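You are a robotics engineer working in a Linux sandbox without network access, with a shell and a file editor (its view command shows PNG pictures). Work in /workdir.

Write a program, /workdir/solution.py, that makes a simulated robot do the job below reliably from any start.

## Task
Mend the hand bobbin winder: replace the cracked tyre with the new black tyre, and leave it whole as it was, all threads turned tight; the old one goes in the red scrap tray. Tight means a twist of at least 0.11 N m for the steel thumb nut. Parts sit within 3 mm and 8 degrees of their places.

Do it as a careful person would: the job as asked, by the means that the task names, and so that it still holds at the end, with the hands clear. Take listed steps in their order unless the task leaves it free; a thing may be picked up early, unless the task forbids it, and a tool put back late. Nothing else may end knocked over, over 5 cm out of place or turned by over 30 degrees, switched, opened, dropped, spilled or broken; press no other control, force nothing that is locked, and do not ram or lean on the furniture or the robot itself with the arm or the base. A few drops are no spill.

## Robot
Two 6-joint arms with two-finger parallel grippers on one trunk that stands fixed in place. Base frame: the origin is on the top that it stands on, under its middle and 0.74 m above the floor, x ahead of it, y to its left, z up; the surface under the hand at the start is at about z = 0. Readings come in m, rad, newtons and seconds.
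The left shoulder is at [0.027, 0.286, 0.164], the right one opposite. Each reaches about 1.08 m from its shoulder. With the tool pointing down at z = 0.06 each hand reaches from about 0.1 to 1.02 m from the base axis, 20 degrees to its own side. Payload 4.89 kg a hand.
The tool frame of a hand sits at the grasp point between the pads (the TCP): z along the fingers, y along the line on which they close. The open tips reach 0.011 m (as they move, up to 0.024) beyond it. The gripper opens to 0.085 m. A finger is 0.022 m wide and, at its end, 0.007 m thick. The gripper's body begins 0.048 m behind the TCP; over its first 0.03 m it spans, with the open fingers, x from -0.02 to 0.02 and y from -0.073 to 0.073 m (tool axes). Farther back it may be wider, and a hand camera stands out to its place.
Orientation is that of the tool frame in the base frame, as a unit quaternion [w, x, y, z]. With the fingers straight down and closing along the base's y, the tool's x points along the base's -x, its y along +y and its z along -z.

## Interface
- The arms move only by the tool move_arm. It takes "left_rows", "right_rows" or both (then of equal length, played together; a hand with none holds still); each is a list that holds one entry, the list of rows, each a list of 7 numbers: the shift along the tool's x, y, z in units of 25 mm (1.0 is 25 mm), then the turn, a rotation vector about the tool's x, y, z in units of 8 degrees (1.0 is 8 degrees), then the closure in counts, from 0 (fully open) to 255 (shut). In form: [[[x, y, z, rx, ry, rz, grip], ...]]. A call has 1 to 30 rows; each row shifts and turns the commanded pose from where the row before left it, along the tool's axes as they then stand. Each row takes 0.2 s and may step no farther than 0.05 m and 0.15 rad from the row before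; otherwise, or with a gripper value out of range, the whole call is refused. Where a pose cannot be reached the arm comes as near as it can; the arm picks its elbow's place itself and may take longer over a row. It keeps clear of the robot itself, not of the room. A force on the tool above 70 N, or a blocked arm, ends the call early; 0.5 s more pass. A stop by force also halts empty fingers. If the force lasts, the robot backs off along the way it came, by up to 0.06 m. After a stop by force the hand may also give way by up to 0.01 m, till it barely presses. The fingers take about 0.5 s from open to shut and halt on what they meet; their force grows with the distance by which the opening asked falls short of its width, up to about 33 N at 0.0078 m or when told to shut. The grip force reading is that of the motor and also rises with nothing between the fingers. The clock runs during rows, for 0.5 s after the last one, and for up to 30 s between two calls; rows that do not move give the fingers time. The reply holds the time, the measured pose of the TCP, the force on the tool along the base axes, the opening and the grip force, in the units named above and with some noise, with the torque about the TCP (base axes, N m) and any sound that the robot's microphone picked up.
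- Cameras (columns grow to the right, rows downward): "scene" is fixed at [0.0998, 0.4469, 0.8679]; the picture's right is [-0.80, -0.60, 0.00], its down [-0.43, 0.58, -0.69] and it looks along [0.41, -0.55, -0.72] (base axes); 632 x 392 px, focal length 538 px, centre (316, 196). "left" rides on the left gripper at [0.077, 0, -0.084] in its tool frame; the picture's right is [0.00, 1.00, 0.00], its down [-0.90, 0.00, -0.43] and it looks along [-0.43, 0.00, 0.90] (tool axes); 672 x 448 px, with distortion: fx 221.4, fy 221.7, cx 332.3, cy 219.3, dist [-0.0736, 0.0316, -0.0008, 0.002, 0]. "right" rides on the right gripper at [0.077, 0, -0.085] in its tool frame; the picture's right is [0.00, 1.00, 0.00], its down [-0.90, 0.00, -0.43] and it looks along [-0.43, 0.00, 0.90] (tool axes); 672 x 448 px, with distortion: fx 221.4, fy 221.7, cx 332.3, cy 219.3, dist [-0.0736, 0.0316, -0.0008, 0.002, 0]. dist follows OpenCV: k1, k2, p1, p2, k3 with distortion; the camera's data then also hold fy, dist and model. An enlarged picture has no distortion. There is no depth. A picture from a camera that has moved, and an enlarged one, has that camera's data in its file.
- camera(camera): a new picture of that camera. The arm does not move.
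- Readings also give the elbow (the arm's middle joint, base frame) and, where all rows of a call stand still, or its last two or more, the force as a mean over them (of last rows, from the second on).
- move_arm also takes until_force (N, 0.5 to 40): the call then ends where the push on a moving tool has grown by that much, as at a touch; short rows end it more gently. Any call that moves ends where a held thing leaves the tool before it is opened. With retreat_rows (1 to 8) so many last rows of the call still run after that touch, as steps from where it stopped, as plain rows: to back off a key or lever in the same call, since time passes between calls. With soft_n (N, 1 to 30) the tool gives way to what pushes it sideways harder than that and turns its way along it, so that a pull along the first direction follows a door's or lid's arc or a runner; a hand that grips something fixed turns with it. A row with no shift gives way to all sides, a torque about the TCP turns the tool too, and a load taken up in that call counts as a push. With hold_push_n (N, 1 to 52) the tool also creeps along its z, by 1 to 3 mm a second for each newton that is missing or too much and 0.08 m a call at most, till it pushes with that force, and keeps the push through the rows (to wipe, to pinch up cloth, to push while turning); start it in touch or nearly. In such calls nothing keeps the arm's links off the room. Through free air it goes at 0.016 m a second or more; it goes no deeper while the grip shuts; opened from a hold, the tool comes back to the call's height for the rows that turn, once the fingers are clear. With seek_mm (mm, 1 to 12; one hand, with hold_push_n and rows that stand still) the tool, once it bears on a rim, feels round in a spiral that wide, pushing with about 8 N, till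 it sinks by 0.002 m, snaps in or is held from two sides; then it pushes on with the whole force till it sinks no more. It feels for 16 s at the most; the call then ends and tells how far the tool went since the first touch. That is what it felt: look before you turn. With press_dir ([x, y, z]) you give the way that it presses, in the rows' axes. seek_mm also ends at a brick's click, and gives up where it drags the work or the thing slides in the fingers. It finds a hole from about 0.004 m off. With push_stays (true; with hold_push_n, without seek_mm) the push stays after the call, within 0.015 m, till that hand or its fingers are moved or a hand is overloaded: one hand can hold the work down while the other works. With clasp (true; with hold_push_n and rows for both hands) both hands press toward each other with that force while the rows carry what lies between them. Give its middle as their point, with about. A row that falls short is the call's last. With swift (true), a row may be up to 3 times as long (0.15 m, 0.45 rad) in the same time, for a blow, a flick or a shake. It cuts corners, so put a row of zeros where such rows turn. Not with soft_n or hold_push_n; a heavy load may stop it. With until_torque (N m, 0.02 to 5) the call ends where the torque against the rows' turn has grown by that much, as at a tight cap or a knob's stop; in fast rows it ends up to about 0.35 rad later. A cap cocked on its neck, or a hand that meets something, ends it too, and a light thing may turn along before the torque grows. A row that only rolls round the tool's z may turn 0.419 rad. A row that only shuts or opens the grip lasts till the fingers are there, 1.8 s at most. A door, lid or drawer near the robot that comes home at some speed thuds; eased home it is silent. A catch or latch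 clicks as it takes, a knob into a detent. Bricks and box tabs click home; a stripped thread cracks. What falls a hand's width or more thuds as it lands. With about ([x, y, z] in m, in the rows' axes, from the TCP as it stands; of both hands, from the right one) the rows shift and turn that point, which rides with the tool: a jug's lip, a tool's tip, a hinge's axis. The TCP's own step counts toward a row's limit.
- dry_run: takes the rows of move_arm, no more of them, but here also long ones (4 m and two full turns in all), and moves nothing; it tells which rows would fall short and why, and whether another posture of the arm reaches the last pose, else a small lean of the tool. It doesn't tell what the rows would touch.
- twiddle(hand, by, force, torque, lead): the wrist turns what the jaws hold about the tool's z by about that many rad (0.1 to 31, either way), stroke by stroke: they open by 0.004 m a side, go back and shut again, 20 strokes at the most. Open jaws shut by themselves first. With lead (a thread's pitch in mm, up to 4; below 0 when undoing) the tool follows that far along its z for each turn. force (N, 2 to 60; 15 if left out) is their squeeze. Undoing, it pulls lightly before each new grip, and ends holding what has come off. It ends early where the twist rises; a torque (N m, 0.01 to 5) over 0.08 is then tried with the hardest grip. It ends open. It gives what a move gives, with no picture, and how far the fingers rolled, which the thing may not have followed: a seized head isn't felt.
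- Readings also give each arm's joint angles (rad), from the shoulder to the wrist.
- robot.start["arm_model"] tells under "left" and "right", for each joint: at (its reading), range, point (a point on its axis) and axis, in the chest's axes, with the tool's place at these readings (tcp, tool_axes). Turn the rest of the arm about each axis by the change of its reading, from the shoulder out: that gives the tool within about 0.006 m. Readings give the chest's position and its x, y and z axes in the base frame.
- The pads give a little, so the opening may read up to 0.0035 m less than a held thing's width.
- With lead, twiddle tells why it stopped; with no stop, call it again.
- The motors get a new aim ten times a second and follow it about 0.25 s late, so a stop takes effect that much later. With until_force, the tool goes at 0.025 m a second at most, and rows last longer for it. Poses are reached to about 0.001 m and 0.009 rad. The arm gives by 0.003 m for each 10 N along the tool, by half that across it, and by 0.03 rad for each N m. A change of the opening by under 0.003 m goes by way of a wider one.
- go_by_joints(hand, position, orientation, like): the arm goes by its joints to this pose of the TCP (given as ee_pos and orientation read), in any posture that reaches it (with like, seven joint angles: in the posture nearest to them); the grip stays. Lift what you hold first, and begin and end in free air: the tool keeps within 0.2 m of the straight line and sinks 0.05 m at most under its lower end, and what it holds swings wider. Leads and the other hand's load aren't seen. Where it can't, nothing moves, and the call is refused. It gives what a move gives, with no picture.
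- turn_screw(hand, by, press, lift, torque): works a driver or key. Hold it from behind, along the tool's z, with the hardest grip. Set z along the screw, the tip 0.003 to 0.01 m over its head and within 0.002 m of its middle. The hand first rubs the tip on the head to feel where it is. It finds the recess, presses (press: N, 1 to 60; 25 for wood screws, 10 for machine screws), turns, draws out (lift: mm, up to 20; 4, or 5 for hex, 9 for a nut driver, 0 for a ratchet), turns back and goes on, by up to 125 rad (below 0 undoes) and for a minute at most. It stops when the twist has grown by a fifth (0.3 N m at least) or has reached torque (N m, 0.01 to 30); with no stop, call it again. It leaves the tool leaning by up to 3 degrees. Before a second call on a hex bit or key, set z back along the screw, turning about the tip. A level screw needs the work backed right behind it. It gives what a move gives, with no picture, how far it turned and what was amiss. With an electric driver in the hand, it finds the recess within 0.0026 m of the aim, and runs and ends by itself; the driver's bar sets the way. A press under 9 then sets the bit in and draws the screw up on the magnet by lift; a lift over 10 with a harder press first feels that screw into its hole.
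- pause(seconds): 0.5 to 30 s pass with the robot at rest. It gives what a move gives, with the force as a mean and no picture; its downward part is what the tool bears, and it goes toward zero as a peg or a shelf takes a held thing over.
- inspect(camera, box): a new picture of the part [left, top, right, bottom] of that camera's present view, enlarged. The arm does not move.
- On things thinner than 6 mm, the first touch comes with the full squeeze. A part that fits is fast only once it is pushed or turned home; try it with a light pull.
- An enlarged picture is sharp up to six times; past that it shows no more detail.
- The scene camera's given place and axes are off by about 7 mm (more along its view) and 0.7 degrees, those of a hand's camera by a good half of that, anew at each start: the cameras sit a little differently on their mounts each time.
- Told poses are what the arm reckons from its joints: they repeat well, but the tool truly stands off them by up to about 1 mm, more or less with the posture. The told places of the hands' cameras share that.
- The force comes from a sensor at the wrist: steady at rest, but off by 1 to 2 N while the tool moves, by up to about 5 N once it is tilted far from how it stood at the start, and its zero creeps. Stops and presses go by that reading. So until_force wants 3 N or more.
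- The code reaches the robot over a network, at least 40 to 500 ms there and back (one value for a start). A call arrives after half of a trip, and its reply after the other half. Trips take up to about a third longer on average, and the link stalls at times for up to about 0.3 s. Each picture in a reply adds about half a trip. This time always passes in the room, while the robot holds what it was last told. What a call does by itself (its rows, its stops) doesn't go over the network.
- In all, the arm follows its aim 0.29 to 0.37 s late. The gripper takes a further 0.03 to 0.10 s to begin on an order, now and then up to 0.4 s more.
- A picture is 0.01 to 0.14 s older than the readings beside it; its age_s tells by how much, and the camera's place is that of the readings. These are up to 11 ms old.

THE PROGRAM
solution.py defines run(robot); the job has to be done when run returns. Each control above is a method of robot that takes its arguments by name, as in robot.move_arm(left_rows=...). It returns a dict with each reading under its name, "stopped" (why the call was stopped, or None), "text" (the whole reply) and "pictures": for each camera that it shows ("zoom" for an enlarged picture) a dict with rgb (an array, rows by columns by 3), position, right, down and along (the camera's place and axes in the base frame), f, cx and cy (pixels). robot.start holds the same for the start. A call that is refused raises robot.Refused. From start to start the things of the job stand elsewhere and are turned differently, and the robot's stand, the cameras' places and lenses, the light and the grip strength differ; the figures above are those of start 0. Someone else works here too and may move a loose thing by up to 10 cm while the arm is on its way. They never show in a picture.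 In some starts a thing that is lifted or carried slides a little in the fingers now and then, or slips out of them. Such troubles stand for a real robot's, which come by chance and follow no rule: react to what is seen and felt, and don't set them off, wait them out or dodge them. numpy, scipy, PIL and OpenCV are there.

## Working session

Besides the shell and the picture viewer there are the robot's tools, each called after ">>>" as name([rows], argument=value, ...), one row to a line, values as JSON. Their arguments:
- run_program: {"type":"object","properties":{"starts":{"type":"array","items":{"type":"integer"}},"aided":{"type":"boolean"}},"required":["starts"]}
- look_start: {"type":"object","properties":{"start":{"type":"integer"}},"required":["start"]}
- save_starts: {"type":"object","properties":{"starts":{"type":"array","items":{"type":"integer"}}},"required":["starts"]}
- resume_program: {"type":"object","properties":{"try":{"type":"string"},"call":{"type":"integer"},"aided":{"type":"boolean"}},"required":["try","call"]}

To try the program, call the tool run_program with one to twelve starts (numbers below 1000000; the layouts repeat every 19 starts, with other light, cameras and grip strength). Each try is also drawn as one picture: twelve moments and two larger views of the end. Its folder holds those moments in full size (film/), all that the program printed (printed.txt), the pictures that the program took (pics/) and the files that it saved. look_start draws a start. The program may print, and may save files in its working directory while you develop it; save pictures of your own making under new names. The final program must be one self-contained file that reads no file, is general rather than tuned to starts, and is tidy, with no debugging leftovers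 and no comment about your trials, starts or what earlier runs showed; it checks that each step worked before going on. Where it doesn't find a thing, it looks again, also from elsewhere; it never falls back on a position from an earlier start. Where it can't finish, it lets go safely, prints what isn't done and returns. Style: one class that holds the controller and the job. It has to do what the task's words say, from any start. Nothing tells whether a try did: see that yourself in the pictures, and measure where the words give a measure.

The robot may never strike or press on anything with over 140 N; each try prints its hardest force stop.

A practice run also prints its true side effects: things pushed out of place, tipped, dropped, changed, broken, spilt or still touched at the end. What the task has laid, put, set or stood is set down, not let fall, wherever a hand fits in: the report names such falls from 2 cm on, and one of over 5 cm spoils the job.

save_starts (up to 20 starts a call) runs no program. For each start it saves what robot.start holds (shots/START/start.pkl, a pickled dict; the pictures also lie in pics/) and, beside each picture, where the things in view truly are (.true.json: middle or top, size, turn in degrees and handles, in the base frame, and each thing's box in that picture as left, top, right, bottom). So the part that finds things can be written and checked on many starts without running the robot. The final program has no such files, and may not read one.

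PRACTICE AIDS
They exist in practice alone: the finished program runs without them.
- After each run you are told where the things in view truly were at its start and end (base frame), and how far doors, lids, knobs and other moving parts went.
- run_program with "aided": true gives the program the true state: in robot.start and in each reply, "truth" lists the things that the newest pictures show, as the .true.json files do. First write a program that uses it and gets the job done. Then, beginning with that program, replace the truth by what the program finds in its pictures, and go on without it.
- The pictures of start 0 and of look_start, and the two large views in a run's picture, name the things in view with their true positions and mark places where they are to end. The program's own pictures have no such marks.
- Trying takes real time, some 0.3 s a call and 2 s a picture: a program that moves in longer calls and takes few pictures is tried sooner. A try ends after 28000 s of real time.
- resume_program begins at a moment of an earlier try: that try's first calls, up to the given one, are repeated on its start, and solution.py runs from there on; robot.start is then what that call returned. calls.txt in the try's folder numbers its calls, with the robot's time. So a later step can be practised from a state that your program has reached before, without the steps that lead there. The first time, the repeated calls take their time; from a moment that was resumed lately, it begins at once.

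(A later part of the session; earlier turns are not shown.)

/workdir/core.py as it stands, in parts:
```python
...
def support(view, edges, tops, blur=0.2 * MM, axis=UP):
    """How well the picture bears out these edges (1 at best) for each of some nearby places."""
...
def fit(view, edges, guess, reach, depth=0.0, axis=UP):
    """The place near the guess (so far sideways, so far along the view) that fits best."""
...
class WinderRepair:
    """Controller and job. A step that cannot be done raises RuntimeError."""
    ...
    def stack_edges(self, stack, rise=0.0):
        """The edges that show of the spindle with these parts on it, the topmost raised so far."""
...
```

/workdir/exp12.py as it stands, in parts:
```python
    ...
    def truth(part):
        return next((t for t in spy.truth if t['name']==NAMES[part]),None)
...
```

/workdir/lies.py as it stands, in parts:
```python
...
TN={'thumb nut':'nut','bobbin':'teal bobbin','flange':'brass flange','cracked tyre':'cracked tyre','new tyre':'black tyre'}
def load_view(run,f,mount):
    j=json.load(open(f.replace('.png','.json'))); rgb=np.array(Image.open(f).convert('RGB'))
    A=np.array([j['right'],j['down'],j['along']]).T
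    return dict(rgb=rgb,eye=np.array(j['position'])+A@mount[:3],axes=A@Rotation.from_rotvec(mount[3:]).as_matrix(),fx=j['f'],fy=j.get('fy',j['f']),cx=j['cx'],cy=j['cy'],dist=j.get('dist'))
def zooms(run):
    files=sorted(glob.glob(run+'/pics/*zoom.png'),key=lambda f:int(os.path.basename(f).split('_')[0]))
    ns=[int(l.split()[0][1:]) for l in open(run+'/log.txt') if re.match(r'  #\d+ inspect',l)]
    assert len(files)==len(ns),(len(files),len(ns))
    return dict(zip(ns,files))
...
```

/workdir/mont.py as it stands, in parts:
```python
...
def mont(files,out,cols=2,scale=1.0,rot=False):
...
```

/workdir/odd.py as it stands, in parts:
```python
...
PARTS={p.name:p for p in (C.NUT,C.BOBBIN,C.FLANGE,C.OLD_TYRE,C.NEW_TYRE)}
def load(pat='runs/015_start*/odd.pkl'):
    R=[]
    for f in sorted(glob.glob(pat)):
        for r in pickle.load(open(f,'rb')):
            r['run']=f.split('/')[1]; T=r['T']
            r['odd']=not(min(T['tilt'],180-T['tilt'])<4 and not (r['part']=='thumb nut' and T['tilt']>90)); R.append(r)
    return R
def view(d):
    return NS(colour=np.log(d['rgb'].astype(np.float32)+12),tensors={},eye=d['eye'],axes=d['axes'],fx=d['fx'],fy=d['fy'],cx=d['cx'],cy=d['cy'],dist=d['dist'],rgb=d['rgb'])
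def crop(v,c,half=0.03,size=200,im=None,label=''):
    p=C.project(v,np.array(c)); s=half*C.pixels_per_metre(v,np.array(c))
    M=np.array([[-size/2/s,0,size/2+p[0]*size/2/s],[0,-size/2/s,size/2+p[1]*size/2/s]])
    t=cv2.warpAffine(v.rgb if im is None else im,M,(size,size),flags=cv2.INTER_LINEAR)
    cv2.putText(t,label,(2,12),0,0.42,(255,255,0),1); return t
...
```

```bash
cd /workdir && sed -n '316,366p' runs/017_start0/log.txt | grep -v "colour\| dry " | sed 's/inspect.*cracked/inspect cracked/' | cut -c1-190; ls runs/017_start0/pics | grep -v json | awk -F_ '$1>=200 && $1<=290' | tr '\n' ' '; cat mont.py
```

```text
529s lie cracked tyre [0.3708, -0.0367, 0.0461] [-0.25, -0.05, 0.97] 0.393 0.363 3
  #214 move_arm t=534.2 n=1 p=[0.3715, -0.0359, 0.1151] j7=-2.447 F=[0.5, -0.6, -0.7] Tz=-0.01 gap=0.0452
534s bearing cracked tyre [0.3708, -0.0367, 0.0511] [-0.25, -0.05, 0.97] 0.265 -0.270 0.008 0.004
  #216 move_arm t=539.6 n=22 p=[0.3645, -0.0385, 0.1153] j7=0.393 F=[0.4, -1.5, -0.4] Tz=0.06 gap=0.0452
  #217 move_arm t=540.8 n=2 p=[0.3644, -0.0383, 0.1162] j7=0.391 F=[0.2, -1.5, -0.8] Tz=0.05 gap=0.0452
  #218 move_arm t=542.0 n=2 p=[0.3645, -0.0384, 0.1124] j7=0.391 F=[0.5, -1.4, -0.8] Tz=0.07 gap=0.0452
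  #219 move_arm t=545.3 n=12 p=[0.3653, -0.0382, 0.0692] j7=0.389 F=[0.9, -1.6, 0.8] Tz=0.06 gap=0.0452 STOP stopped in row 12 (right hand): touch
545s round cracked tyre [0.6, 0.18, 3.94] 0.032 -0.010
  #220 move_arm t=547.3 n=1 p=[0.3656, -0.0385, 0.0702] j7=0.391 F=[0.6, -1.9, 1.9] Tz=0.03 gap=0.0311
  #221 move_arm t=550.1 n=10 p=[0.3656, -0.0385, 0.1176] j7=0.391 F=[0.4, -1.3, -1.8] Tz=0.02 gap=0.0311
550s bearing cracked tyre [0.3915, -0.2062, 0.0197] [0.0, 0.0, 1.0] 1.623 0.000 0.010 0.010
  #224 move_arm t=553.4 n=11 p=[0.391, -0.2065, 0.115] j7=-1.393 F=[0.3, -0.4, -1.5] Tz=-0.02 gap=0.0311
  #225 move_arm t=554.8 n=3 p=[0.3916, -0.2061, 0.0598] j7=-1.393 F=[0.1, -0.3, -0.6] Tz=0.0 gap=0.0311
  #226 move_arm t=558.0 n=19 p=[0.3919, -0.206, 0.0401] j7=-1.393 F=[0.5, -0.7, 0.0] Tz=0.01 gap=0.0311 STOP stopped in row 13 (right hand): touch
558s set down cracked tyre [0.43, 0.26, 5.34]
  #227 move_arm t=559.2 n=1 p=[0.3919, -0.2059, 0.04] j7=-1.393 F=[0.7, -0.5, -0.4] Tz=0.02 gap=0.0445
  #228 move_arm t=560.6 n=3 p=[0.3916, -0.2061, 0.075] j7=-1.396 F=[0.2, -1.0, -0.9] Tz=-0.01 gap=0.0445
  #229 inspect cracked tyre[0.392, -0.207, 0.014]/0 base[0.372, -0.001, 0.043]/0 tray[0.393, 0.24, 0.02]/0
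561s part cracked tyre [0.3913, -0.2069, 0.0197] 0.596
  #230 move_arm t=562.6 n=1 p=[0.3915, -0.206, 0.0749] j7=-1.396 F=[0.4, -1.2, -0.9] Tz=0.01 gap=0.0455
563s bearing cracked tyre [0.3913, -0.2069, 0.0197] [0.0, 0.0, 1.0] 1.621 0.000 0.000 0.000
  #232 move_arm t=564.2 n=3 p=[0.3911, -0.2063, 0.1154] j7=-1.4 F=[0.1, -1.0, -0.9] Tz=-0.02 gap=0.0455
  #233 move_arm t=565.4 n=2 p=[0.391, -0.2062, 0.1153] j7=-1.395 F=[0.5, -1.1, -0.9] Tz=-0.02 gap=0.0455
  #234 inspect cracked tyre[0.392, -0.207, 0.014]/0 base[0.372, -0.001, 0.043]/0
565s part cracked tyre [0.3917, -0.2066, 0.0197] 0.595
  #235 move_arm t=567.0 n=2 p=[0.3919, -0.2071, 0.1153] j7=-1.396 F=[0.0, -0.8, -1.0] Tz=-0.02 gap=0.0455
  #236 move_arm t=568.3 n=2 p=[0.3924, -0.2066, 0.1126] j7=-1.395 F=[0.3, -1.3, -0.8] Tz=0.01 gap=0.0455
  #237 move_arm t=573.1 n=20 p=[0.3923, -0.2067, 0.0348] j7=-1.395 F=[0.2, -0.7, -0.4] Tz=0.02 gap=0.0455
573s round cracked tyre [0.6436, -0.1181, 0.0849] 0.032 0.001
  #238 move_arm t=575.0 n=1 p=[0.3922, -0.2066, 0.0347] j7=-1.395 F=[0.4, -0.8, -0.3] Tz=0.02 gap=0.0311
  #239 move_arm t=579.3 n=17 p=[0.392, -0.2067, 0.1145] j7=-1.391 F=[0.0, -1.2, -1.1] Tz=-0.01 gap=0.0311
INJECT cracked tyre row 8/16
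  #240 move_arm t=584.5 n=22 p=[0.4482, 0.2314, 0.1168] j7=0.857 F=[0.1, -1.1, -0.4] Tz=-0.01 gap=0.0
  #241 camera black tyre[0.356, -0.264, 0.014]/0 brass flange[0.431, -0.157, 0.013]/0 teal bobbin[0.311, -0.157, 0.015]/0 nut[0.372, -0.145, 0.016]/0 cracked tyre[0.449, 0.007, 0.014]/180 tr
  #242 move_arm t=586.1 n=1 p=[0.4482, 0.2314, 0.1168] j7=0.857 F=[0.1, -0.9, -0.5] Tz=-0.02 gap=0.0432
  #243 move_arm t=589.5 n=13 p=[0.3718, -0.0363, 0.114] j7=-0.953 F=[0.3, -0.4, -0.7] Tz=-0.01 gap=0.0432
  #244 inspect cracked tyre[0.449, 0.007, 0.014]/180 base[0.372, -0.001, 0.043]/0 tray[0.393, 0.24, 0.02]/0
590s spindle [cracked tyre] [0.3715, -0.0428, 0.0802] 0.026 0.000
590s spindle [] [0.3715, -0.0429, 0.0802] 0.174 0.000
  #245 move_arm t=591.3 n=3 p=[0.3717, -0.0362, 0.1557] j7=-0.951 F=[0.4, -0.3, -1.5] Tz=-0.03 gap=0.0432
  #246 inspect cracked tyre[0.449, 0.007, 0.014]/180 base[0.372, -0.001, 0.043]/0 tray[0.393, 0.24, 0.02]/0
591s spindle [cracked tyre] [0.3719, -0.0416, 0.0802] 0.006 0.000
591s spindle [] [0.3717, -0.0363, 0.0802] 0.202 0.000
  #247 move_arm t=592.9 n=2 p=[0.3717, -0.0361, 0.1557] j7=-0.951 F=[0.4, -0.8, -1.3] Tz=-0.03 gap=0.0432
  #248 move_arm t=596.3 n=13 p=[0.3286, -0.0803, 0.3802] j7=0.55 F=[0.1, -0.4, -0.9] Tz=-0.01 gap=0.0432
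203_zoom.png 206_zoom.png 209_zoom.png 213_zoom.png 218_zoom.png 221_zoom.png 224_zoom.png 228_zoom.png 232_zoom.png 236_zoom.png 239_zoom.png 256_zoom.png 261_zoom.png 269_right.png 272_zoom.png 274_zoom.png 277_right.png 279_zoom.png 281_zoom.png 284_zoom.png 285_zoom.png 286_zoom.png 288_right.png import sys,glob
from PIL import Image,ImageDraw
def mont(files,out,cols=2,scale=1.0,rot=False):
    ims=[Image.open(f).convert('RGB') for f in files]
    w,h=int(672*scale),int(448*scale)
    W=Image.new('RGB',(w*cols,h*((len(ims)+cols-1)//cols)))
    for i,(im,f) in enumerate(zip(ims,files)):
        im.thumbnail((w,h))
        if rot: im=im.rotate(180)
        ImageDraw.Draw(im).text((3,3),f.split('/')[-1],fill=(255,255,0))
        W.paste(im,(w*(i%cols),h*(i//cols)))
    W.save(out)
if __name__=='__main__':
    a=sys.argv[1:]
    mont(a[3:],'pics/m.png',int(a[0]),float(a[1]),a[2]=='r')
```

```bash
cd /workdir && P=runs/017_start0/pics; ls $P | grep -v json | awk -F_ '$1>=100 && $1<=135' | tr '\n' ' '; python3 - <<'E'
import sys; sys.path.insert(0,'.')
from lies import *
Z=zooms('runs/017_start0')
L=open('runs/017_start0/log.txt').read().split('\n')
import re
def before(ln):
    for i in range(ln-1,0,-1):
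        m=re.match(r'  #(\d+) inspect',L[i])
        if m: return Z[int(m.group(1))]
fs=[before(164),before(299),before(316),before(359),before(390),before(407),before(460),before(464),before(561) ]
from mont import mont
mont(fs,'pics/m.png',3,0.62,True)
E
sed -n '36,152p' runs/017_start2/log.txt | grep -v "colour\| dry " | sed 's/inspect.*nut\[/inspect nut[/; s/cracked tyre\[.*base/ base/' | cut -c1-200
```

```text
103_zoom.png 106_zoom.png 107_zoom.png 108_zoom.png 113_zoom.png 127_zoom.png 131_zoom.png   #28 move_arm t=57.4 n=13 p=[0.2779, -0.0386, 0.1154] j7=-0.874 F=[0.2, -0.5, 0.2] Tz=0.01 gap=0.0452
  #29 inspect nut[0.323, 0.064, 0.073]/0  base[0.323, 0.1, 0.043]/0 tray[0.343, 0.34, 0.02]/0
57s part new tyre [0.2764, -0.0377, 0.0199] 0.770
  #30 move_arm t=59.2 n=1 p=[0.2778, -0.0386, 0.1153] j7=-0.873 F=[0.3, -0.3, 0.0] Tz=0.01 gap=0.0365
  #31 move_arm t=61.1 n=5 p=[0.3225, 0.0642, 0.1154] j7=-0.757 F=[0.6, -0.4, 0.0] Tz=-0.01 gap=0.0365
  #32 inspect nut[0.323, 0.064, 0.073]/0  base[0.323, 0.1, 0.043]/0 tray[0.343, 0.34, 0.02]/0
61s spindle [cracked tyre flange bobbin thumb nut] [0.3226, 0.061, 0.0804] 0.397 5.000
  #33 move_arm t=62.9 n=2 p=[0.3222, 0.0612, 0.1154] j7=-0.757 F=[0.7, 0.2, -0.1] Tz=0.01 gap=0.0365
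  #34 move_arm t=64.2 n=1 p=[0.3226, 0.0605, 0.1155] j7=-0.759 F=[0.4, -0.1, -0.1] Tz=-0.01 gap=0.0
  #35 move_arm t=67.8 n=20 p=[0.3228, 0.0611, 0.1039] j7=-0.763 F=[0.3, -0.5, 0.6] Tz=0.01 gap=0.0 STOP stopped in row 14 (right hand): touch
  #36 move_arm t=69.1 n=2 p=[0.3218, 0.0602, 0.1156] j7=-0.757 F=[0.4, -0.2, -0.2] Tz=0.0 gap=0.0
  #37 move_arm t=70.4 n=1 p=[0.3219, 0.0603, 0.1155] j7=-0.757 F=[0.5, 0.0, -0.3] Tz=0.0 gap=0.0359
  #38 inspect nut[0.323, 0.064, 0.073]/0  base[0.323, 0.1, 0.043]/0 tray[0.343, 0.34, 0.02]/0
70s gauge [0.3225, 0.0643, 0.0801] 0.335 -0.300
  #39 move_arm t=72.2 n=2 p=[0.3226, 0.0648, 0.1165] j7=-0.754 F=[0.3, -0.4, -0.5] Tz=0.0 gap=0.0359
  #40 move_arm t=73.4 n=2 p=[0.3229, 0.0639, 0.1124] j7=-0.759 F=[0.1, 0.0, -0.3] Tz=0.0 gap=0.0359
  #41 move_arm t=75.3 n=5 p=[0.3231, 0.0643, 0.0936] j7=-0.754 F=[0.5, -0.1, 0.0] Tz=0.01 gap=0.0359
75s round thumb nut [0.5845, 0.0178, -0.5004] 0.024 0.000
  #42 twiddle t=149.8 n= p=[0.3227, 0.0633, 0.0951] j7=-2.683 F=[0.6, 0.1, -0.1] Tz=-0.01 gap=0.0365 rolled -14.504
  #43 twiddle t=223.8 n= p=[0.3223, 0.0632, 0.0967] j7=-2.681 F=[0.0, -0.4, 0.0] Tz=-0.01 gap=0.0355 rolled -15.708
  #44 twiddle t=268.5 n= p=[0.322, 0.0628, 0.1017] j7=-2.683 F=[-0.2, 0.1, -0.8] Tz=0.0 gap=0.0232 STOP it has come off its thread and is still held rolled -9.425
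  #45 move_arm t=269.6 n=1 p=[0.322, 0.0628, 0.1017] j7=-2.683 F=[-0.5, 0.1, -0.7] Tz=0.0 gap=0.0232
  #46 move_arm t=271.1 n=3 p=[0.3222, 0.0629, 0.1164] j7=-2.686 F=[0.0, -0.1, -0.6] Tz=0.0 gap=0.0232
271s bearing thumb nut [0.3425, -0.0457, 0.0239] [0.0, 0.0, 1.0] 1.507 0.000 0.000 0.000
INJECT thumb nut row 6/16
  #49 move_arm t=277.0 n=22 p=[0.3424, -0.0449, 0.115] j7=-0.873 F=[-0.3, 0.2, -0.3] Tz=0.0 gap=0.0
  #50 move_arm t=278.3 n=1 p=[0.3433, -0.0458, 0.1149] j7=-0.874 F=[0.2, 0.4, -0.5] Tz=0.01 gap=0.0359
  #51 move_arm t=280.3 n=5 p=[0.3219, 0.0643, 0.115] j7=-0.752 F=[0.1, -0.2, -0.2] Tz=0.0 gap=0.0359
  #52 inspect nut[0.33, 0.019, 0.034]/0  base[0.322, 0.099, 0.043]/0 tray[0.343, 0.34, 0.02]/0
280s spindle [cracked tyre flange bobbin thumb nut] [0.3215, 0.0523, 0.0804] 0.204 5.000
280s spindle [cracked tyre flange bobbin thumb nut] [0.3223, 0.0541, 0.0804] 0.219 2.500
280s spindle [cracked tyre flange bobbin thumb nut] [0.322, 0.0545, 0.0804] 0.224 0.000
  #53 move_arm t=282.1 n=2 p=[0.3223, 0.055, 0.1157] j7=-0.773 F=[0.4, 0.4, 0.1] Tz=0.01 gap=0.0359
  #54 move_arm t=283.4 n=1 p=[0.3223, 0.055, 0.1156] j7=-0.773 F=[0.4, 0.5, 0.1] Tz=0.0 gap=0.0
  #55 move_arm t=287.7 n=20 p=[0.3221, 0.0551, 0.101] j7=-0.768 F=[-0.3, 0.3, 0.2] Tz=0.01 gap=0.0 STOP stopped in row 18 (right hand): touch
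  #56 move_arm t=289.1 n=2 p=[0.3225, 0.0541, 0.1158] j7=-0.775 F=[0.4, 0.1, -0.7] Tz=0.0 gap=0.0
  #57 move_arm t=290.4 n=1 p=[0.3224, 0.0542, 0.1157] j7=-0.775 F=[0.3, 0.1, -0.7] Tz=-0.01 gap=0.0359
  #58 inspect nut[0.33, 0.019, 0.034]/0  base[0.322, 0.099, 0.043]/0 tray[0.343, 0.34, 0.02]/0
290s gauge [0.3221, 0.0524, 0.0772] 0.211 -3.200
  #59 move_arm t=292.2 n=2 p=[0.3217, 0.0521, 0.1165] j7=-0.777 F=[0.0, 0.2, -0.6] Tz=-0.01 gap=0.0359
  #60 move_arm t=293.5 n=2 p=[0.3225, 0.0527, 0.1122] j7=-0.771 F=[0.4, -0.1, -0.1] Tz=0.01 gap=0.0359
  #61 move_arm t=295.6 n=6 p=[0.3223, 0.0527, 0.0912] j7=-0.777 F=[0.3, 0.0, 0.0] Tz=0.01 gap=0.0359
296s round thumb nut [0.1942, 0.3667, -0.0159] 0.024 -0.001
  #62 twiddle t=368.5 n= p=[0.3205, 0.062, 0.0927] j7=-2.681 F=[-0.2, 0.2, -0.5] Tz=0.0 gap=0.0127 rolled -14.504
  #63 twiddle t=442.9 n= p=[0.3204, 0.0614, 0.0944] j7=-2.674 F=[-0.3, 0.2, -0.7] Tz=0.0 gap=0.0127 rolled -15.708
  #64 twiddle t=517.4 n= p=[0.3203, 0.0611, 0.0958] j7=-2.674 F=[0.0, -0.2, -0.2] Tz=0.0 gap=0.0127 rolled -15.708
  #65 twiddle t=592.5 n= p=[0.3205, 0.0606, 0.0975] j7=-2.674 F=[0.1, 0.1, -0.2] Tz=0.01 gap=0.0131 rolled -15.708
  #66 twiddle t=658.5 n= p=[0.3199, 0.0601, 0.0978] j7=-2.672 F=[0.3, 0.1, -0.2] Tz=0.0 gap=0.0127 rolled -12.566
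  #67 twiddle t=723.7 n= p=[0.3206, 0.0603, 0.0982] j7=-2.67 F=[-0.5, -0.1, 0.0] Tz=0.0 gap=0.0127 rolled -12.566
  #68 move_arm t=725.0 n=1 p=[0.3206, 0.0603, 0.0982] j7=-2.67 F=[-0.5, -0.1, 0.1] Tz=0.01 gap=0.0359
  #69 move_arm t=726.6 n=1 p=[0.3206, 0.0603, 0.0982] j7=-2.67 F=[-0.1, 0.1, -0.2] Tz=0.0 gap=0.038
  #70 move_arm t=728.3 n=1 p=[0.3206, 0.0603, 0.0981] j7=-2.67 F=[-0.2, 0.1, 0.1] Tz=0.0 gap=0.0359
  #71 move_arm t=729.6 n=2 p=[0.3203, 0.0602, 0.1153] j7=-2.674 F=[0.2, -0.4, -0.7] Tz=0.0 gap=0.0359
  #72 move_arm t=733.6 n=15 p=[0.3224, 0.0525, 0.1151] j7=-0.775 F=[0.3, 0.5, -0.2] Tz=0.01 gap=0.0359
  #73 inspect nut[0.328, 0.016, 0.034]/0  base[0.321, 0.096, 0.043]/0 tray[0.343, 0.34, 0.02]/0
734s spindle [cracked tyre flange bobbin thumb nut] [0.3206, 0.0456, 0.0804] 0.162 5.000
734s spindle [cracked tyre flange bobbin thumb nut] [0.3201, 0.047, 0.0804] 0.160 2.500
734s spindle [cracked tyre flange bobbin thumb nut] [0.3202, 0.0478, 0.0804] 0.173 0.000
734s spindle [cracked tyre flange bobbin] [0.3197, 0.0603, 0.0804] 0.443 0.000
  #74 move_arm t=735.9 n=1 p=[0.3224, 0.0525, 0.115] j7=-0.777 F=[0.4, 0.3, -0.3] Tz=0.0 gap=0.0851
  #75 move_arm t=739.4 n=13 p=[0.3733, 0.0977, 0.3398] j7=0.771 F=[0.4, 0.4, -0.8] Tz=0.02 gap=0.0851
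  #76 inspect nut[0.328, 0.016, 0.034]/0  base[0.321, 0.096, 0.043]/0 tray[0.343, 0.34, 0.02]/0
  #77 inspect nut[0.328, 0.016, 0.034]/0  base[0.321, 0.096, 0.043]/0 tray[0.343, 0.34, 0.02]/0
  #78 inspect nut[0.328, 0.016, 0.034]/0  base[0.321, 0.096, 0.043]/0 tray[0.343, 0.34, 0.02]/0
739s sightings thumb nut [[0.660 [0.328, 0.015, 0.043]] [0.640 [0.328, 0.015, 0.043]] [0.410 [0.319, 0.125, 0.057]] [0.350 [0.32, 0.056, 0.043]]]
  #79 move_arm t=744.4 n=1 p=[0.3732, 0.0978, 0.3398] j7=0.771 F=[0.4, 0.1, -0.6] Tz=0.0 gap=0.0376
744s bearing thumb nut [0.328, 0.015, 0.0429] [0.0, 0.0, 1.0] 1.626 0.000 0.000 0.000
  #81 move_arm t=748.2 n=13 p=[0.3289, 0.0153, 0.1156] j7=-0.873 F=[0.1, -0.1, 0.3] Tz=0.0 gap=0.0376
  #82 inspect nut[0.328, 0.016, 0.034]/0  base[0.321, 0.096, 0.043]/0 tray[0.343, 0.34, 0.02]/0
748s part thumb nut [0.3278, 0.0156, 0.0429] 0.623
  #83 move_arm t=750.2 n=2 p=[0.3274, 0.0153, 0.1163] j7=-0.874 F=[-0.2, 0.3, -0.2] Tz=0.0 gap=0.0376
  #84 move_arm t=751.5 n=2 p=[0.3283, 0.0161, 0.1123] j7=-0.871 F=[-0.3, -0.1, 0.0] Tz=0.01 gap=0.0376
  #85 move_arm t=755.2 n=14 p=[0.328, 0.0163, 0.0564] j7=-0.874 F=[0.5, 0.0, 0.0] Tz=0.02 gap=0.0376
755s round thumb nut [0.1911, 0.6403, -0.5169] 0.024 0.002
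  #86 move_arm t=756.5 n=1 p=[0.3279, 0.0163, 0.0565] j7=-0.874 F=[0.1, 0.1, 0.2] Tz=0.02 gap=0.0232
  #87 move_arm t=759.8 n=12 p=[0.3277, 0.0161, 0.1157] j7=-0.874 F=[0.1, -0.2, -0.6] Tz=-0.01 gap=0.0232
760s bearing thumb nut [0.3397, -0.0497, 0.0239] [0.0, 0.0, 1.0] 1.504 0.000 0.002 0.002
INJECT thumb nut row 0/4
  #90 move_arm t=763.9 n=10 p=[0.3399, -0.0501, 0.1147] j7=-0.867 F=[-0.1, 0.1, -0.9] Tz=0.0 gap=0.0
  #91 move_arm t=765.2 n=1 p=[0.3398, -0.0501, 0.1147] j7=-0.867 F=[0.0, 0.2, -0.8] Tz=-0.01 gap=0.0359
  #92 move_arm t=767.1 n=5 p=[0.32, 0.0607, 0.1163] j7=-0.757 F=[-0.1, -0.4, -0.3] Tz=0.01 gap=0.0359
  #93 inspect nut[0.328, 0.016, 0.034]/0  base[0.321, 0.096, 0.043]/0 tray[0.343, 0.34, 0.02]/0
767s spindle [cracked tyre flange bobbin thumb nut] [0.3196, 0.0495, 0.0804] 0.211 5.000
767s spindle [cracked tyre flange bobbin thumb nut] [0.3194, 0.0509, 0.0804] 0.223 2.500
  #94 move_arm t=769.2 n=2 p=[0.3198, 0.0512, 0.1155] j7=-0.77 F=[-0.1, 0.1, -0.6] Tz=0.01 gap=0.0359
  #95 move_arm t=770.5 n=1 p=[0.3197, 0.0513, 0.1154] j7=-0.77 F=[0.1, 0.1, -0.3] Tz=0.02 gap=0.0
  #96 move_arm t=774.9 n=20 p=[0.3197, 0.0511, 0.1009] j7=-0.766 F=[0.0, 0.0, 0.8] Tz=0.01 gap=0.0 STOP stopped in row 18 (right hand): touch
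  #97 move_arm t=776.2 n=2 p=[0.3187, 0.0504, 0.1157] j7=-0.764 F=[0.7, 0.3, -0.2] Tz=-0.01 gap=0.0
  #98 move_arm t=777.5 n=1 p=[0.3187, 0.0504, 0.1156] j7=-0.764 F=[0.6, 0.4, -0.3] Tz=0.0 gap=0.0359
  #99 inspect nut[0.328, 0.016, 0.034]/0  base[0.321, 0.096, 0.043]/0 tray[0.343, 0.34, 0.02]/0
778s gauge [0.3201, 0.0495, 0.0771] 0.190 -3.300
  #100 move_arm t=779.3 n=2 p=[0.3204, 0.0502, 0.1168] j7=-0.768 F=[0.4, 0.2, -0.1] Tz=0.01 gap=0.0359
  #101 move_arm t=780.6 n=2 p=[0.3201, 0.0489, 0.1115] j7=-0.775 F=[0.2, 0.4, -0.1] Tz=0.01 gap=0.0359
  #102 move_arm t=782.7 n=6 p=[0.3205, 0.0489, 0.0914] j7=-0.77 F=[0.0, -0.1, 0.2] Tz=0.01 gap=0.0359
783s round thumb nut [0.3849, -0.6482, 0.2688] 0.024 0.003
  #103 twiddle t=850.4 n= p=[0.3204, 0.0591, 0.0927] j7=0.086 F=[-0.2, 0.6, -0.4] Tz=0.0 gap=0.0329 rolled -5.096
  #104 twiddle t=918.0 n= p=[0.3203, 0.0583, 0.0946] j7=-2.697 F=[-0.3, -0.4, -0.4] Tz=0.01 gap=0.0127 rolled -15.359
  #105 twiddle t=992.5 n= p=[0.3204, 0.0583, 0.0958] j7=-2.69 F=[0.2, -0.1, -0.3] Tz=0.0 gap=0.0127 rolled -15.708
  #106 twiddle t=1067.3 n= p=[0.3185, 0.0569, 0.0973] j7=-2.686 F=[-0.6, -0.3, -0.5] Tz=0.0 gap=0.0127 rolled -15.708
  #107 twiddle t=1111.6 n= p=[0.3187, 0.0572, 0.1014] j7=-2.686 F=[-0.4, -0.5, -0.2] Tz=-0.01 gap=0.0 STOP the grip shut on nothing rolled -9.425
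  #108 move_arm t=1112.9 n=1 p=[0.3187, 0.0572, 0.1014] j7=-2.686 F=[-0.4, -0.4, -0.2] Tz=-0.02 gap=0.0359
  #109 move_arm t=1114.6 n=1 p=[0.3187, 0.0572, 0.1014] j7=-2.686 F=[-0.5, -0.2, 0.2] Tz=-0.01 gap=0.038
  #110 move_arm t=1116.4 n=1 p=[0.3187, 0.0572, 0.1014] j7=-2.686 F=[-0.6, -0.1, -0.1] Tz=-0.01 gap=0.0359
  #111 move_arm t=1117.7 n=2 p=[0.3185, 0.0572, 0.115] j7=-2.686 F=[-0.4, 0.0, 0.0] Tz=-0.02 gap=0.0359
  #112 move_arm t=1121.6 n=15 p=[0.3207, 0.0494, 0.1151] j7=-0.773 F=[0.2, 0.0, 0.3] Tz=-0.01 gap=0.0359
  #113 inspect nut[0.326, 0.013, 0.034]/0  base[0.32, 0.093, 0.043]/0 tray[0.343, 0.34, 0.02]/0
1122s spindle [cracked tyre flange bobbin thumb nut] [0.3198, 0.0426, 0.0804] 0.167 5.000
1122s spindle [cracked tyre flange bobbin thumb nut] [0.3201, 0.0435, 0.0804] 0.168 2.500
1122s spindle [cracked tyre flange bobbin thumb nut] [0.3192, 0.0441, 0.0804] 0.176 0.000
1122s spindle [cracked tyre flange bobbin] [0.3189, 0.0574, 0.0804] 0.455 0.000
```

View /workdir/pics/m.png

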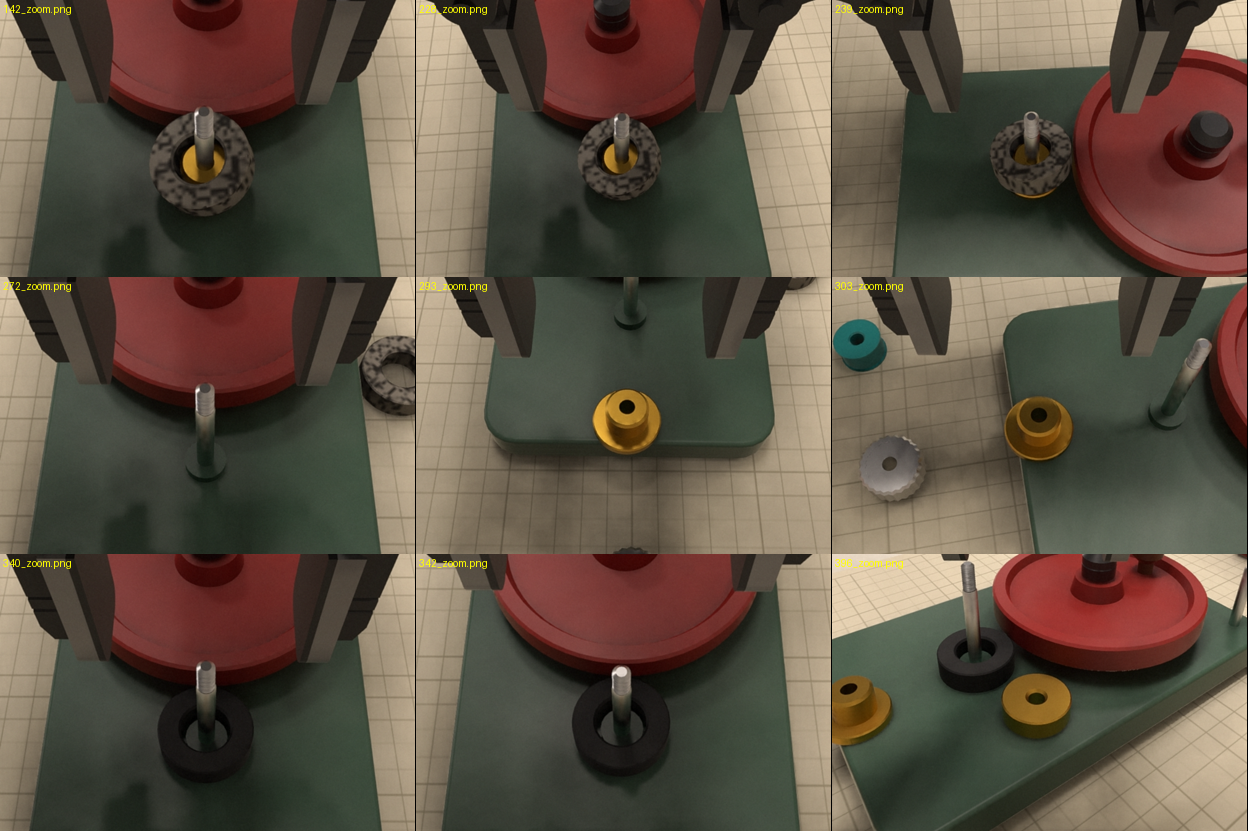

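```bash
cd /workdir && for f in runs/01[0-5]_*/log.txt; do if ! grep -q INJECT $f; then grep -H -B2 "left the tool" $f | cut -c1-175; fi; done | grep -v "015_" | head -40
cat > t25.py <<'E'
from lies import *
import odd,sys
np.set_printoptions(precision=3,suppress=True)
out=[]
for run in sorted(glob.glob('runs/01[67]_start*')):
    S=pickle.load(open(run+'/states.pkl','rb')); Z=zooms(run); lines=open(run+'/log.txt').read().split('\n'); truth={}; cnt={}
    for i,l in enumerate(lines[:-1]):
        if re.match(r'  #\d+ (inspect|camera)',l):
            for k,v in TN.items():
                m=re.search(re.escape(v)+r'(\[[^\]]*\])/(\d+)',l)
                if m: truth[k]=(np.array(ast.literal_eval(m.group(1))),int(m.group(2)))
            m=re.match(r'\d+s spindle \[(.*?)\]',lines[i+1])
            if m and 'inspect' in l and 'gap=0.0 ' not in lines[i-2]:
                names=[k for k in ('cracked tyre','new tyre','flange','bobbin','thumb nut') if k in m.group(1)]
                if not names: continue
                n=int(l.split()[0][1:]); st=S[n]; T=truth[names[-1]]
                on=np.linalg.norm((T[0]-st['spindle'])[:2])<0.016 and T[0][2]>0.036 and T[1]%180<30
                key=(tuple(names),on); cnt[key]=cnt.get(key,0)+1
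                if cnt[key]>3: continue
                out.append(dict(run=run,n=n,names=names,on=on,T=T,spindle=st['spindle'],file=Z[n],mount=st['mount'],white=st['white'],facing=st['facing']))
pickle.dump(out,open('sp.pkl','wb')); print(len(out))
E
python3 t25.py
cat > t26.py <<'E'
from lies import *
import odd,sys
np.set_printoptions(precision=3,suppress=True)
J=C.WinderRepair.__new__(C.WinderRepair); R={}
for d in pickle.load(open('sp.pkl','rb')):
    v=odd.view(load_view(d['run'],d['file'],d['mount'])); stack=[PARTS[k] for k in d['names']]
    def sc(stack,rise=0):
        top,score=C.fit(v,J.stack_edges(stack,rise),d['spindle'],0.015)
        own=C.support(v,stack[-1].edges,top-(stack[-1].seat-rise)*C.UP)[0] if stack else score
        return min(score,own),score,np.linalg.norm(top-d['spindle'])*1000
    w=max(sc(stack,r) for r in ((0.005,0.0025,0) if stack[-1]==C.NUT else (0,))); wo=sc(stack[:-1])
    R.setdefault((d['names'][-1],d['on']),[]).append((w[0],wo[0],w[0]-wo[0],d['run'][5:],d['n'],d['T'][0][2],d['T'][1]))
for k in sorted(R):
    v=sorted(R[k],key=lambda r:r[2]*(1 if k[1] else -1)); a=np.array([r[:3] for r in v])
    print(k,len(v),'with',a[:,0].min().round(2),a[:,0].max().round(2),'without',a[:,1].min().round(2),a[:,1].max().round(2),' worst:',[(round(r[0],2),round(r[1],2),*r[3:]) for r in v[:3]])
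E
python3 t26.py | sed 's/np.float[0-9]*//g; s/np.//g'
```

```text
runs/013_start22/log.txt-  #155 move_arm t=445.9 n=4 p=[0.313, -0.2564, 0.0558] j7=-1.047 F=[-0.2, 0.2, -0.1] Tz=-0.01 gap=0.025
runs/013_start22/log.txt-  #156 move_arm t=447.9 n=4 p=[0.3129, -0.2565, 0.1158] j7=-1.044 F=[-0.6, 0.5, 0.0] Tz=0.0 gap=0.025
runs/013_start22/log.txt:  #157 move_arm t=449.9 n=6 p=[0.3654, -0.1393, 0.1236] j7=-1.112 F=[-0.9, 0.4, 0.5] Tz=0.01 gap=0.0 STOP stopped in row 6 (right hand): the held thin
--
runs/013_start22/log.txt-  #217 move_arm t=541.3 n=4 p=[0.3744, -0.2468, 0.0584] j7=-1.395 F=[-0.8, 1.2, -0.2] Tz=0.0 gap=0.0237
runs/013_start22/log.txt-  #218 move_arm t=542.9 n=3 p=[0.3745, -0.2464, 0.1157] j7=-1.395 F=[-0.3, 0.7, -0.3] Tz=0.02 gap=0.0
runs/013_start22/log.txt:  #219 move_arm t=543.8 n=6 p=[0.3746, -0.2454, 0.1158] j7=-1.391 F=[-1.0, 1.2, 0.4] Tz=0.01 gap=0.0 STOP stopped in row 1 (right hand): the held thin
runs/013_start23/log.txt-  #91 move_arm t=327.7 n=1 p=[0.3229, -0.0878, 0.0608] j7=-0.99 F=[-0.5, 0.3, 1.9] Tz=-0.02 gap=0.0312
runs/013_start23/log.txt-  #92 move_arm t=330.9 n=12 p=[0.3238, -0.088, 0.1161] j7=-0.99 F=[-0.1, 0.5, 1.3] Tz=-0.01 gap=0.0312
runs/013_start23/log.txt:  #93 move_arm t=334.4 n=13 p=[0.398, 0.1829, 0.1162] j7=0.845 F=[-0.2, 0.6, 2.0] Tz=0.0 gap=0.0 STOP stopped in row 13 (right hand): the held thing l
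--
runs/013_start23/log.txt-  #115 move_arm t=365.1 n=4 p=[0.3755, 0.0925, 0.0561] j7=-0.698 F=[-0.7, 0.5, 1.2] Tz=-0.01 gap=0.0312
runs/013_start23/log.txt-  #116 move_arm t=366.7 n=4 p=[0.3755, 0.0926, 0.1162] j7=-0.695 F=[0.0, 0.9, 0.9] Tz=-0.02 gap=0.0
runs/013_start23/log.txt:  #117 move_arm t=367.5 n=12 p=[0.3755, 0.093, 0.1161] j7=-0.688 F=[-0.7, -0.2, 1.4] Tz=0.0 gap=0.0 STOP stopped in row 1 (right hand): the held thing
runs/013_start29/log.txt-  #77 dry 'every row is in reach'
runs/013_start29/log.txt-  #78 move_arm t=302.0 n=6 p=[0.2114, -0.1576, 0.1137] j7=-0.517 F=[0.0, 0.8, -0.8] Tz=-0.02 gap=0.025
runs/013_start29/log.txt:  #79 move_arm t=303.8 n=4 p=[0.2128, -0.1582, 0.0483] j7=-0.522 F=[-0.6, 0.3, -0.2] Tz=-0.01 gap=0.0 STOP stopped in row 4 (right hand): the held thi
--
--
215
('bobbin', False_) 17 with 0.02 0.08 without 0.08 0.53  worst: [((0.08), (0.08), '016_start17', 358, (0.015), 180), ((0.08), (0.12), '016_start17', 360, (0.015), 180), ((0.05), (0.38), '016_start9', 1313, (0.033), 0)]
('bobbin', True) 24 with 0.36 0.51 without 0.28 0.37  worst: [((0.36), (0.33), '017_start1', 293, (0.059), 180), ((0.39), (0.35), '017_start9', 427, (0.059), 0), ((0.42), (0.33), '017_start2', 451, (0.059), 0)]
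('cracked tyre', False_) 21 with 0.01 0.13 without 0.17 0.44  worst: [((0.02), (0.17), '017_start0', 251, (0.014), 180), ((0.03), (0.17), '017_start0', 244, (0.014), 180), ((0.01), (0.2), '017_start0', 246, (0.014), 180)]
('cracked tyre', True) 16 with 0.08 0.43 without 0.21 0.35  worst: [((0.08), (0.35), '017_start1', 176, (0.04), 0), ((0.09), (0.35), '017_start1', 197, (0.04), 0), ((0.2), (0.26), '017_start0', 122, (0.046), 15)]
('flange', False_) 25 with 0.05 0.18 without 0.2 0.42  worst: [((0.14), (0.2), '017_start0', 348, (0.031), 180), ((0.14), (0.21), '017_start0', 333, (0.013), 0), ((0.15), (0.23), '017_start0', 335, (0.013), 0)]
('flange', True) 24 with 0.38 0.52 without 0.1 0.25  worst: [((0.41), (0.22), '017_start3', 326, (0.05), 180), ((0.38), (0.17), '016_start9', 1298, (0.05), 180), ((0.47), (0.25), '016_start3', 86, (0.05), 0)]
('new tyre', False_) 21 with 0.06 0.33 without 0.2 0.4  worst: [((0.33), (0.24), '017_start1', 255, (0.014), 0), ((0.2), (0.2), '017_start0', 309, (0.032), 0), ((0.24), (0.26), '017_start0', 311, (0.032), 0)]
('new tyre', True) 10 with 0.33 0.4 without 0.23 0.36  worst: [((0.38), (0.34), '017_start7', 186, (0.04), 0), ((0.39), (0.36), '017_start17', 239, (0.04), 0), ((0.33), (0.26), '016_start0', 363, (0.04), 0)]
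('thumb nut', False_) 16 with 0.17 0.25 without 0.37 0.51  worst: [((0.19), (0.37), '017_start1', 306, (0.016), 0), ((0.19), (0.38), '017_start1', 308, (0.016), 0), ((0.18), (0.39), '016_start9', 1654, (0.034), 0)]
('thumb nut', True) 41 with 0.38 0.51 without 0.18 0.3  worst: [((0.4), (0.3), '016_start1', 38, (0.073), 0), ((0.4), (0.3), '016_start1', 32, (0.073), 0), ((0.4), (0.29), '017_start1', 32, (0.073), 0)]
```

```bash
cd /workdir && python3 - <<'E'
from PIL import Image
a=Image.open('runs/017_start0/pics/009_zoom.png').convert('RGB').rotate(180)
b=Image.open('runs/017_start0/pics/000_scene.png').convert('RGB').crop((200,120,440,280)).resize((672,448),Image.LANCZOS)
c=Image.open('runs/017_start0/pics/008_right.png').convert('RGB').rotate(180)
d=Image.open('runs/017_start0/pics/395_zoom.png').convert('RGB').rotate(180) if False else Image.open('runs/017_start0/pics/015_zoom.png').convert('RGB').rotate(180)
W=Image.new('RGB',(1344,896))
for i,im in enumerate((a,b,c,d)): W.paste(im,(672*(i%2),448*(i//2)))
W.save('pics/m.png')
E
grep -n "#17[56] \|#19[67] \|#25[45] " runs/017_start1/log.txt | cut -c1-250
```

```text
243:  #175 move_arm t=480.1 n=13 p=[0.3217, 0.0138, 0.1167] j7=-0.831 F=[-0.5, -0.2, 0.9] Tz=-0.03 gap=0.0437
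244:  #176 inspect 
273:  #196 move_arm t=518.7 n=11 p=[0.3207, 0.0132, 0.1161] j7=-0.82 F=[-0.5, -0.4, 0.3] Tz=-0.03 gap=0.0437
274:  #197 inspect 
359:  #254 move_arm t=627.5 n=2 p=[0.3219, 0.0142, 0.1156] j7=-0.824 F=[-0.2, 0.2, 0.5] Tz=-0.03 gap=0.0437
360:  #255 inspect 
```

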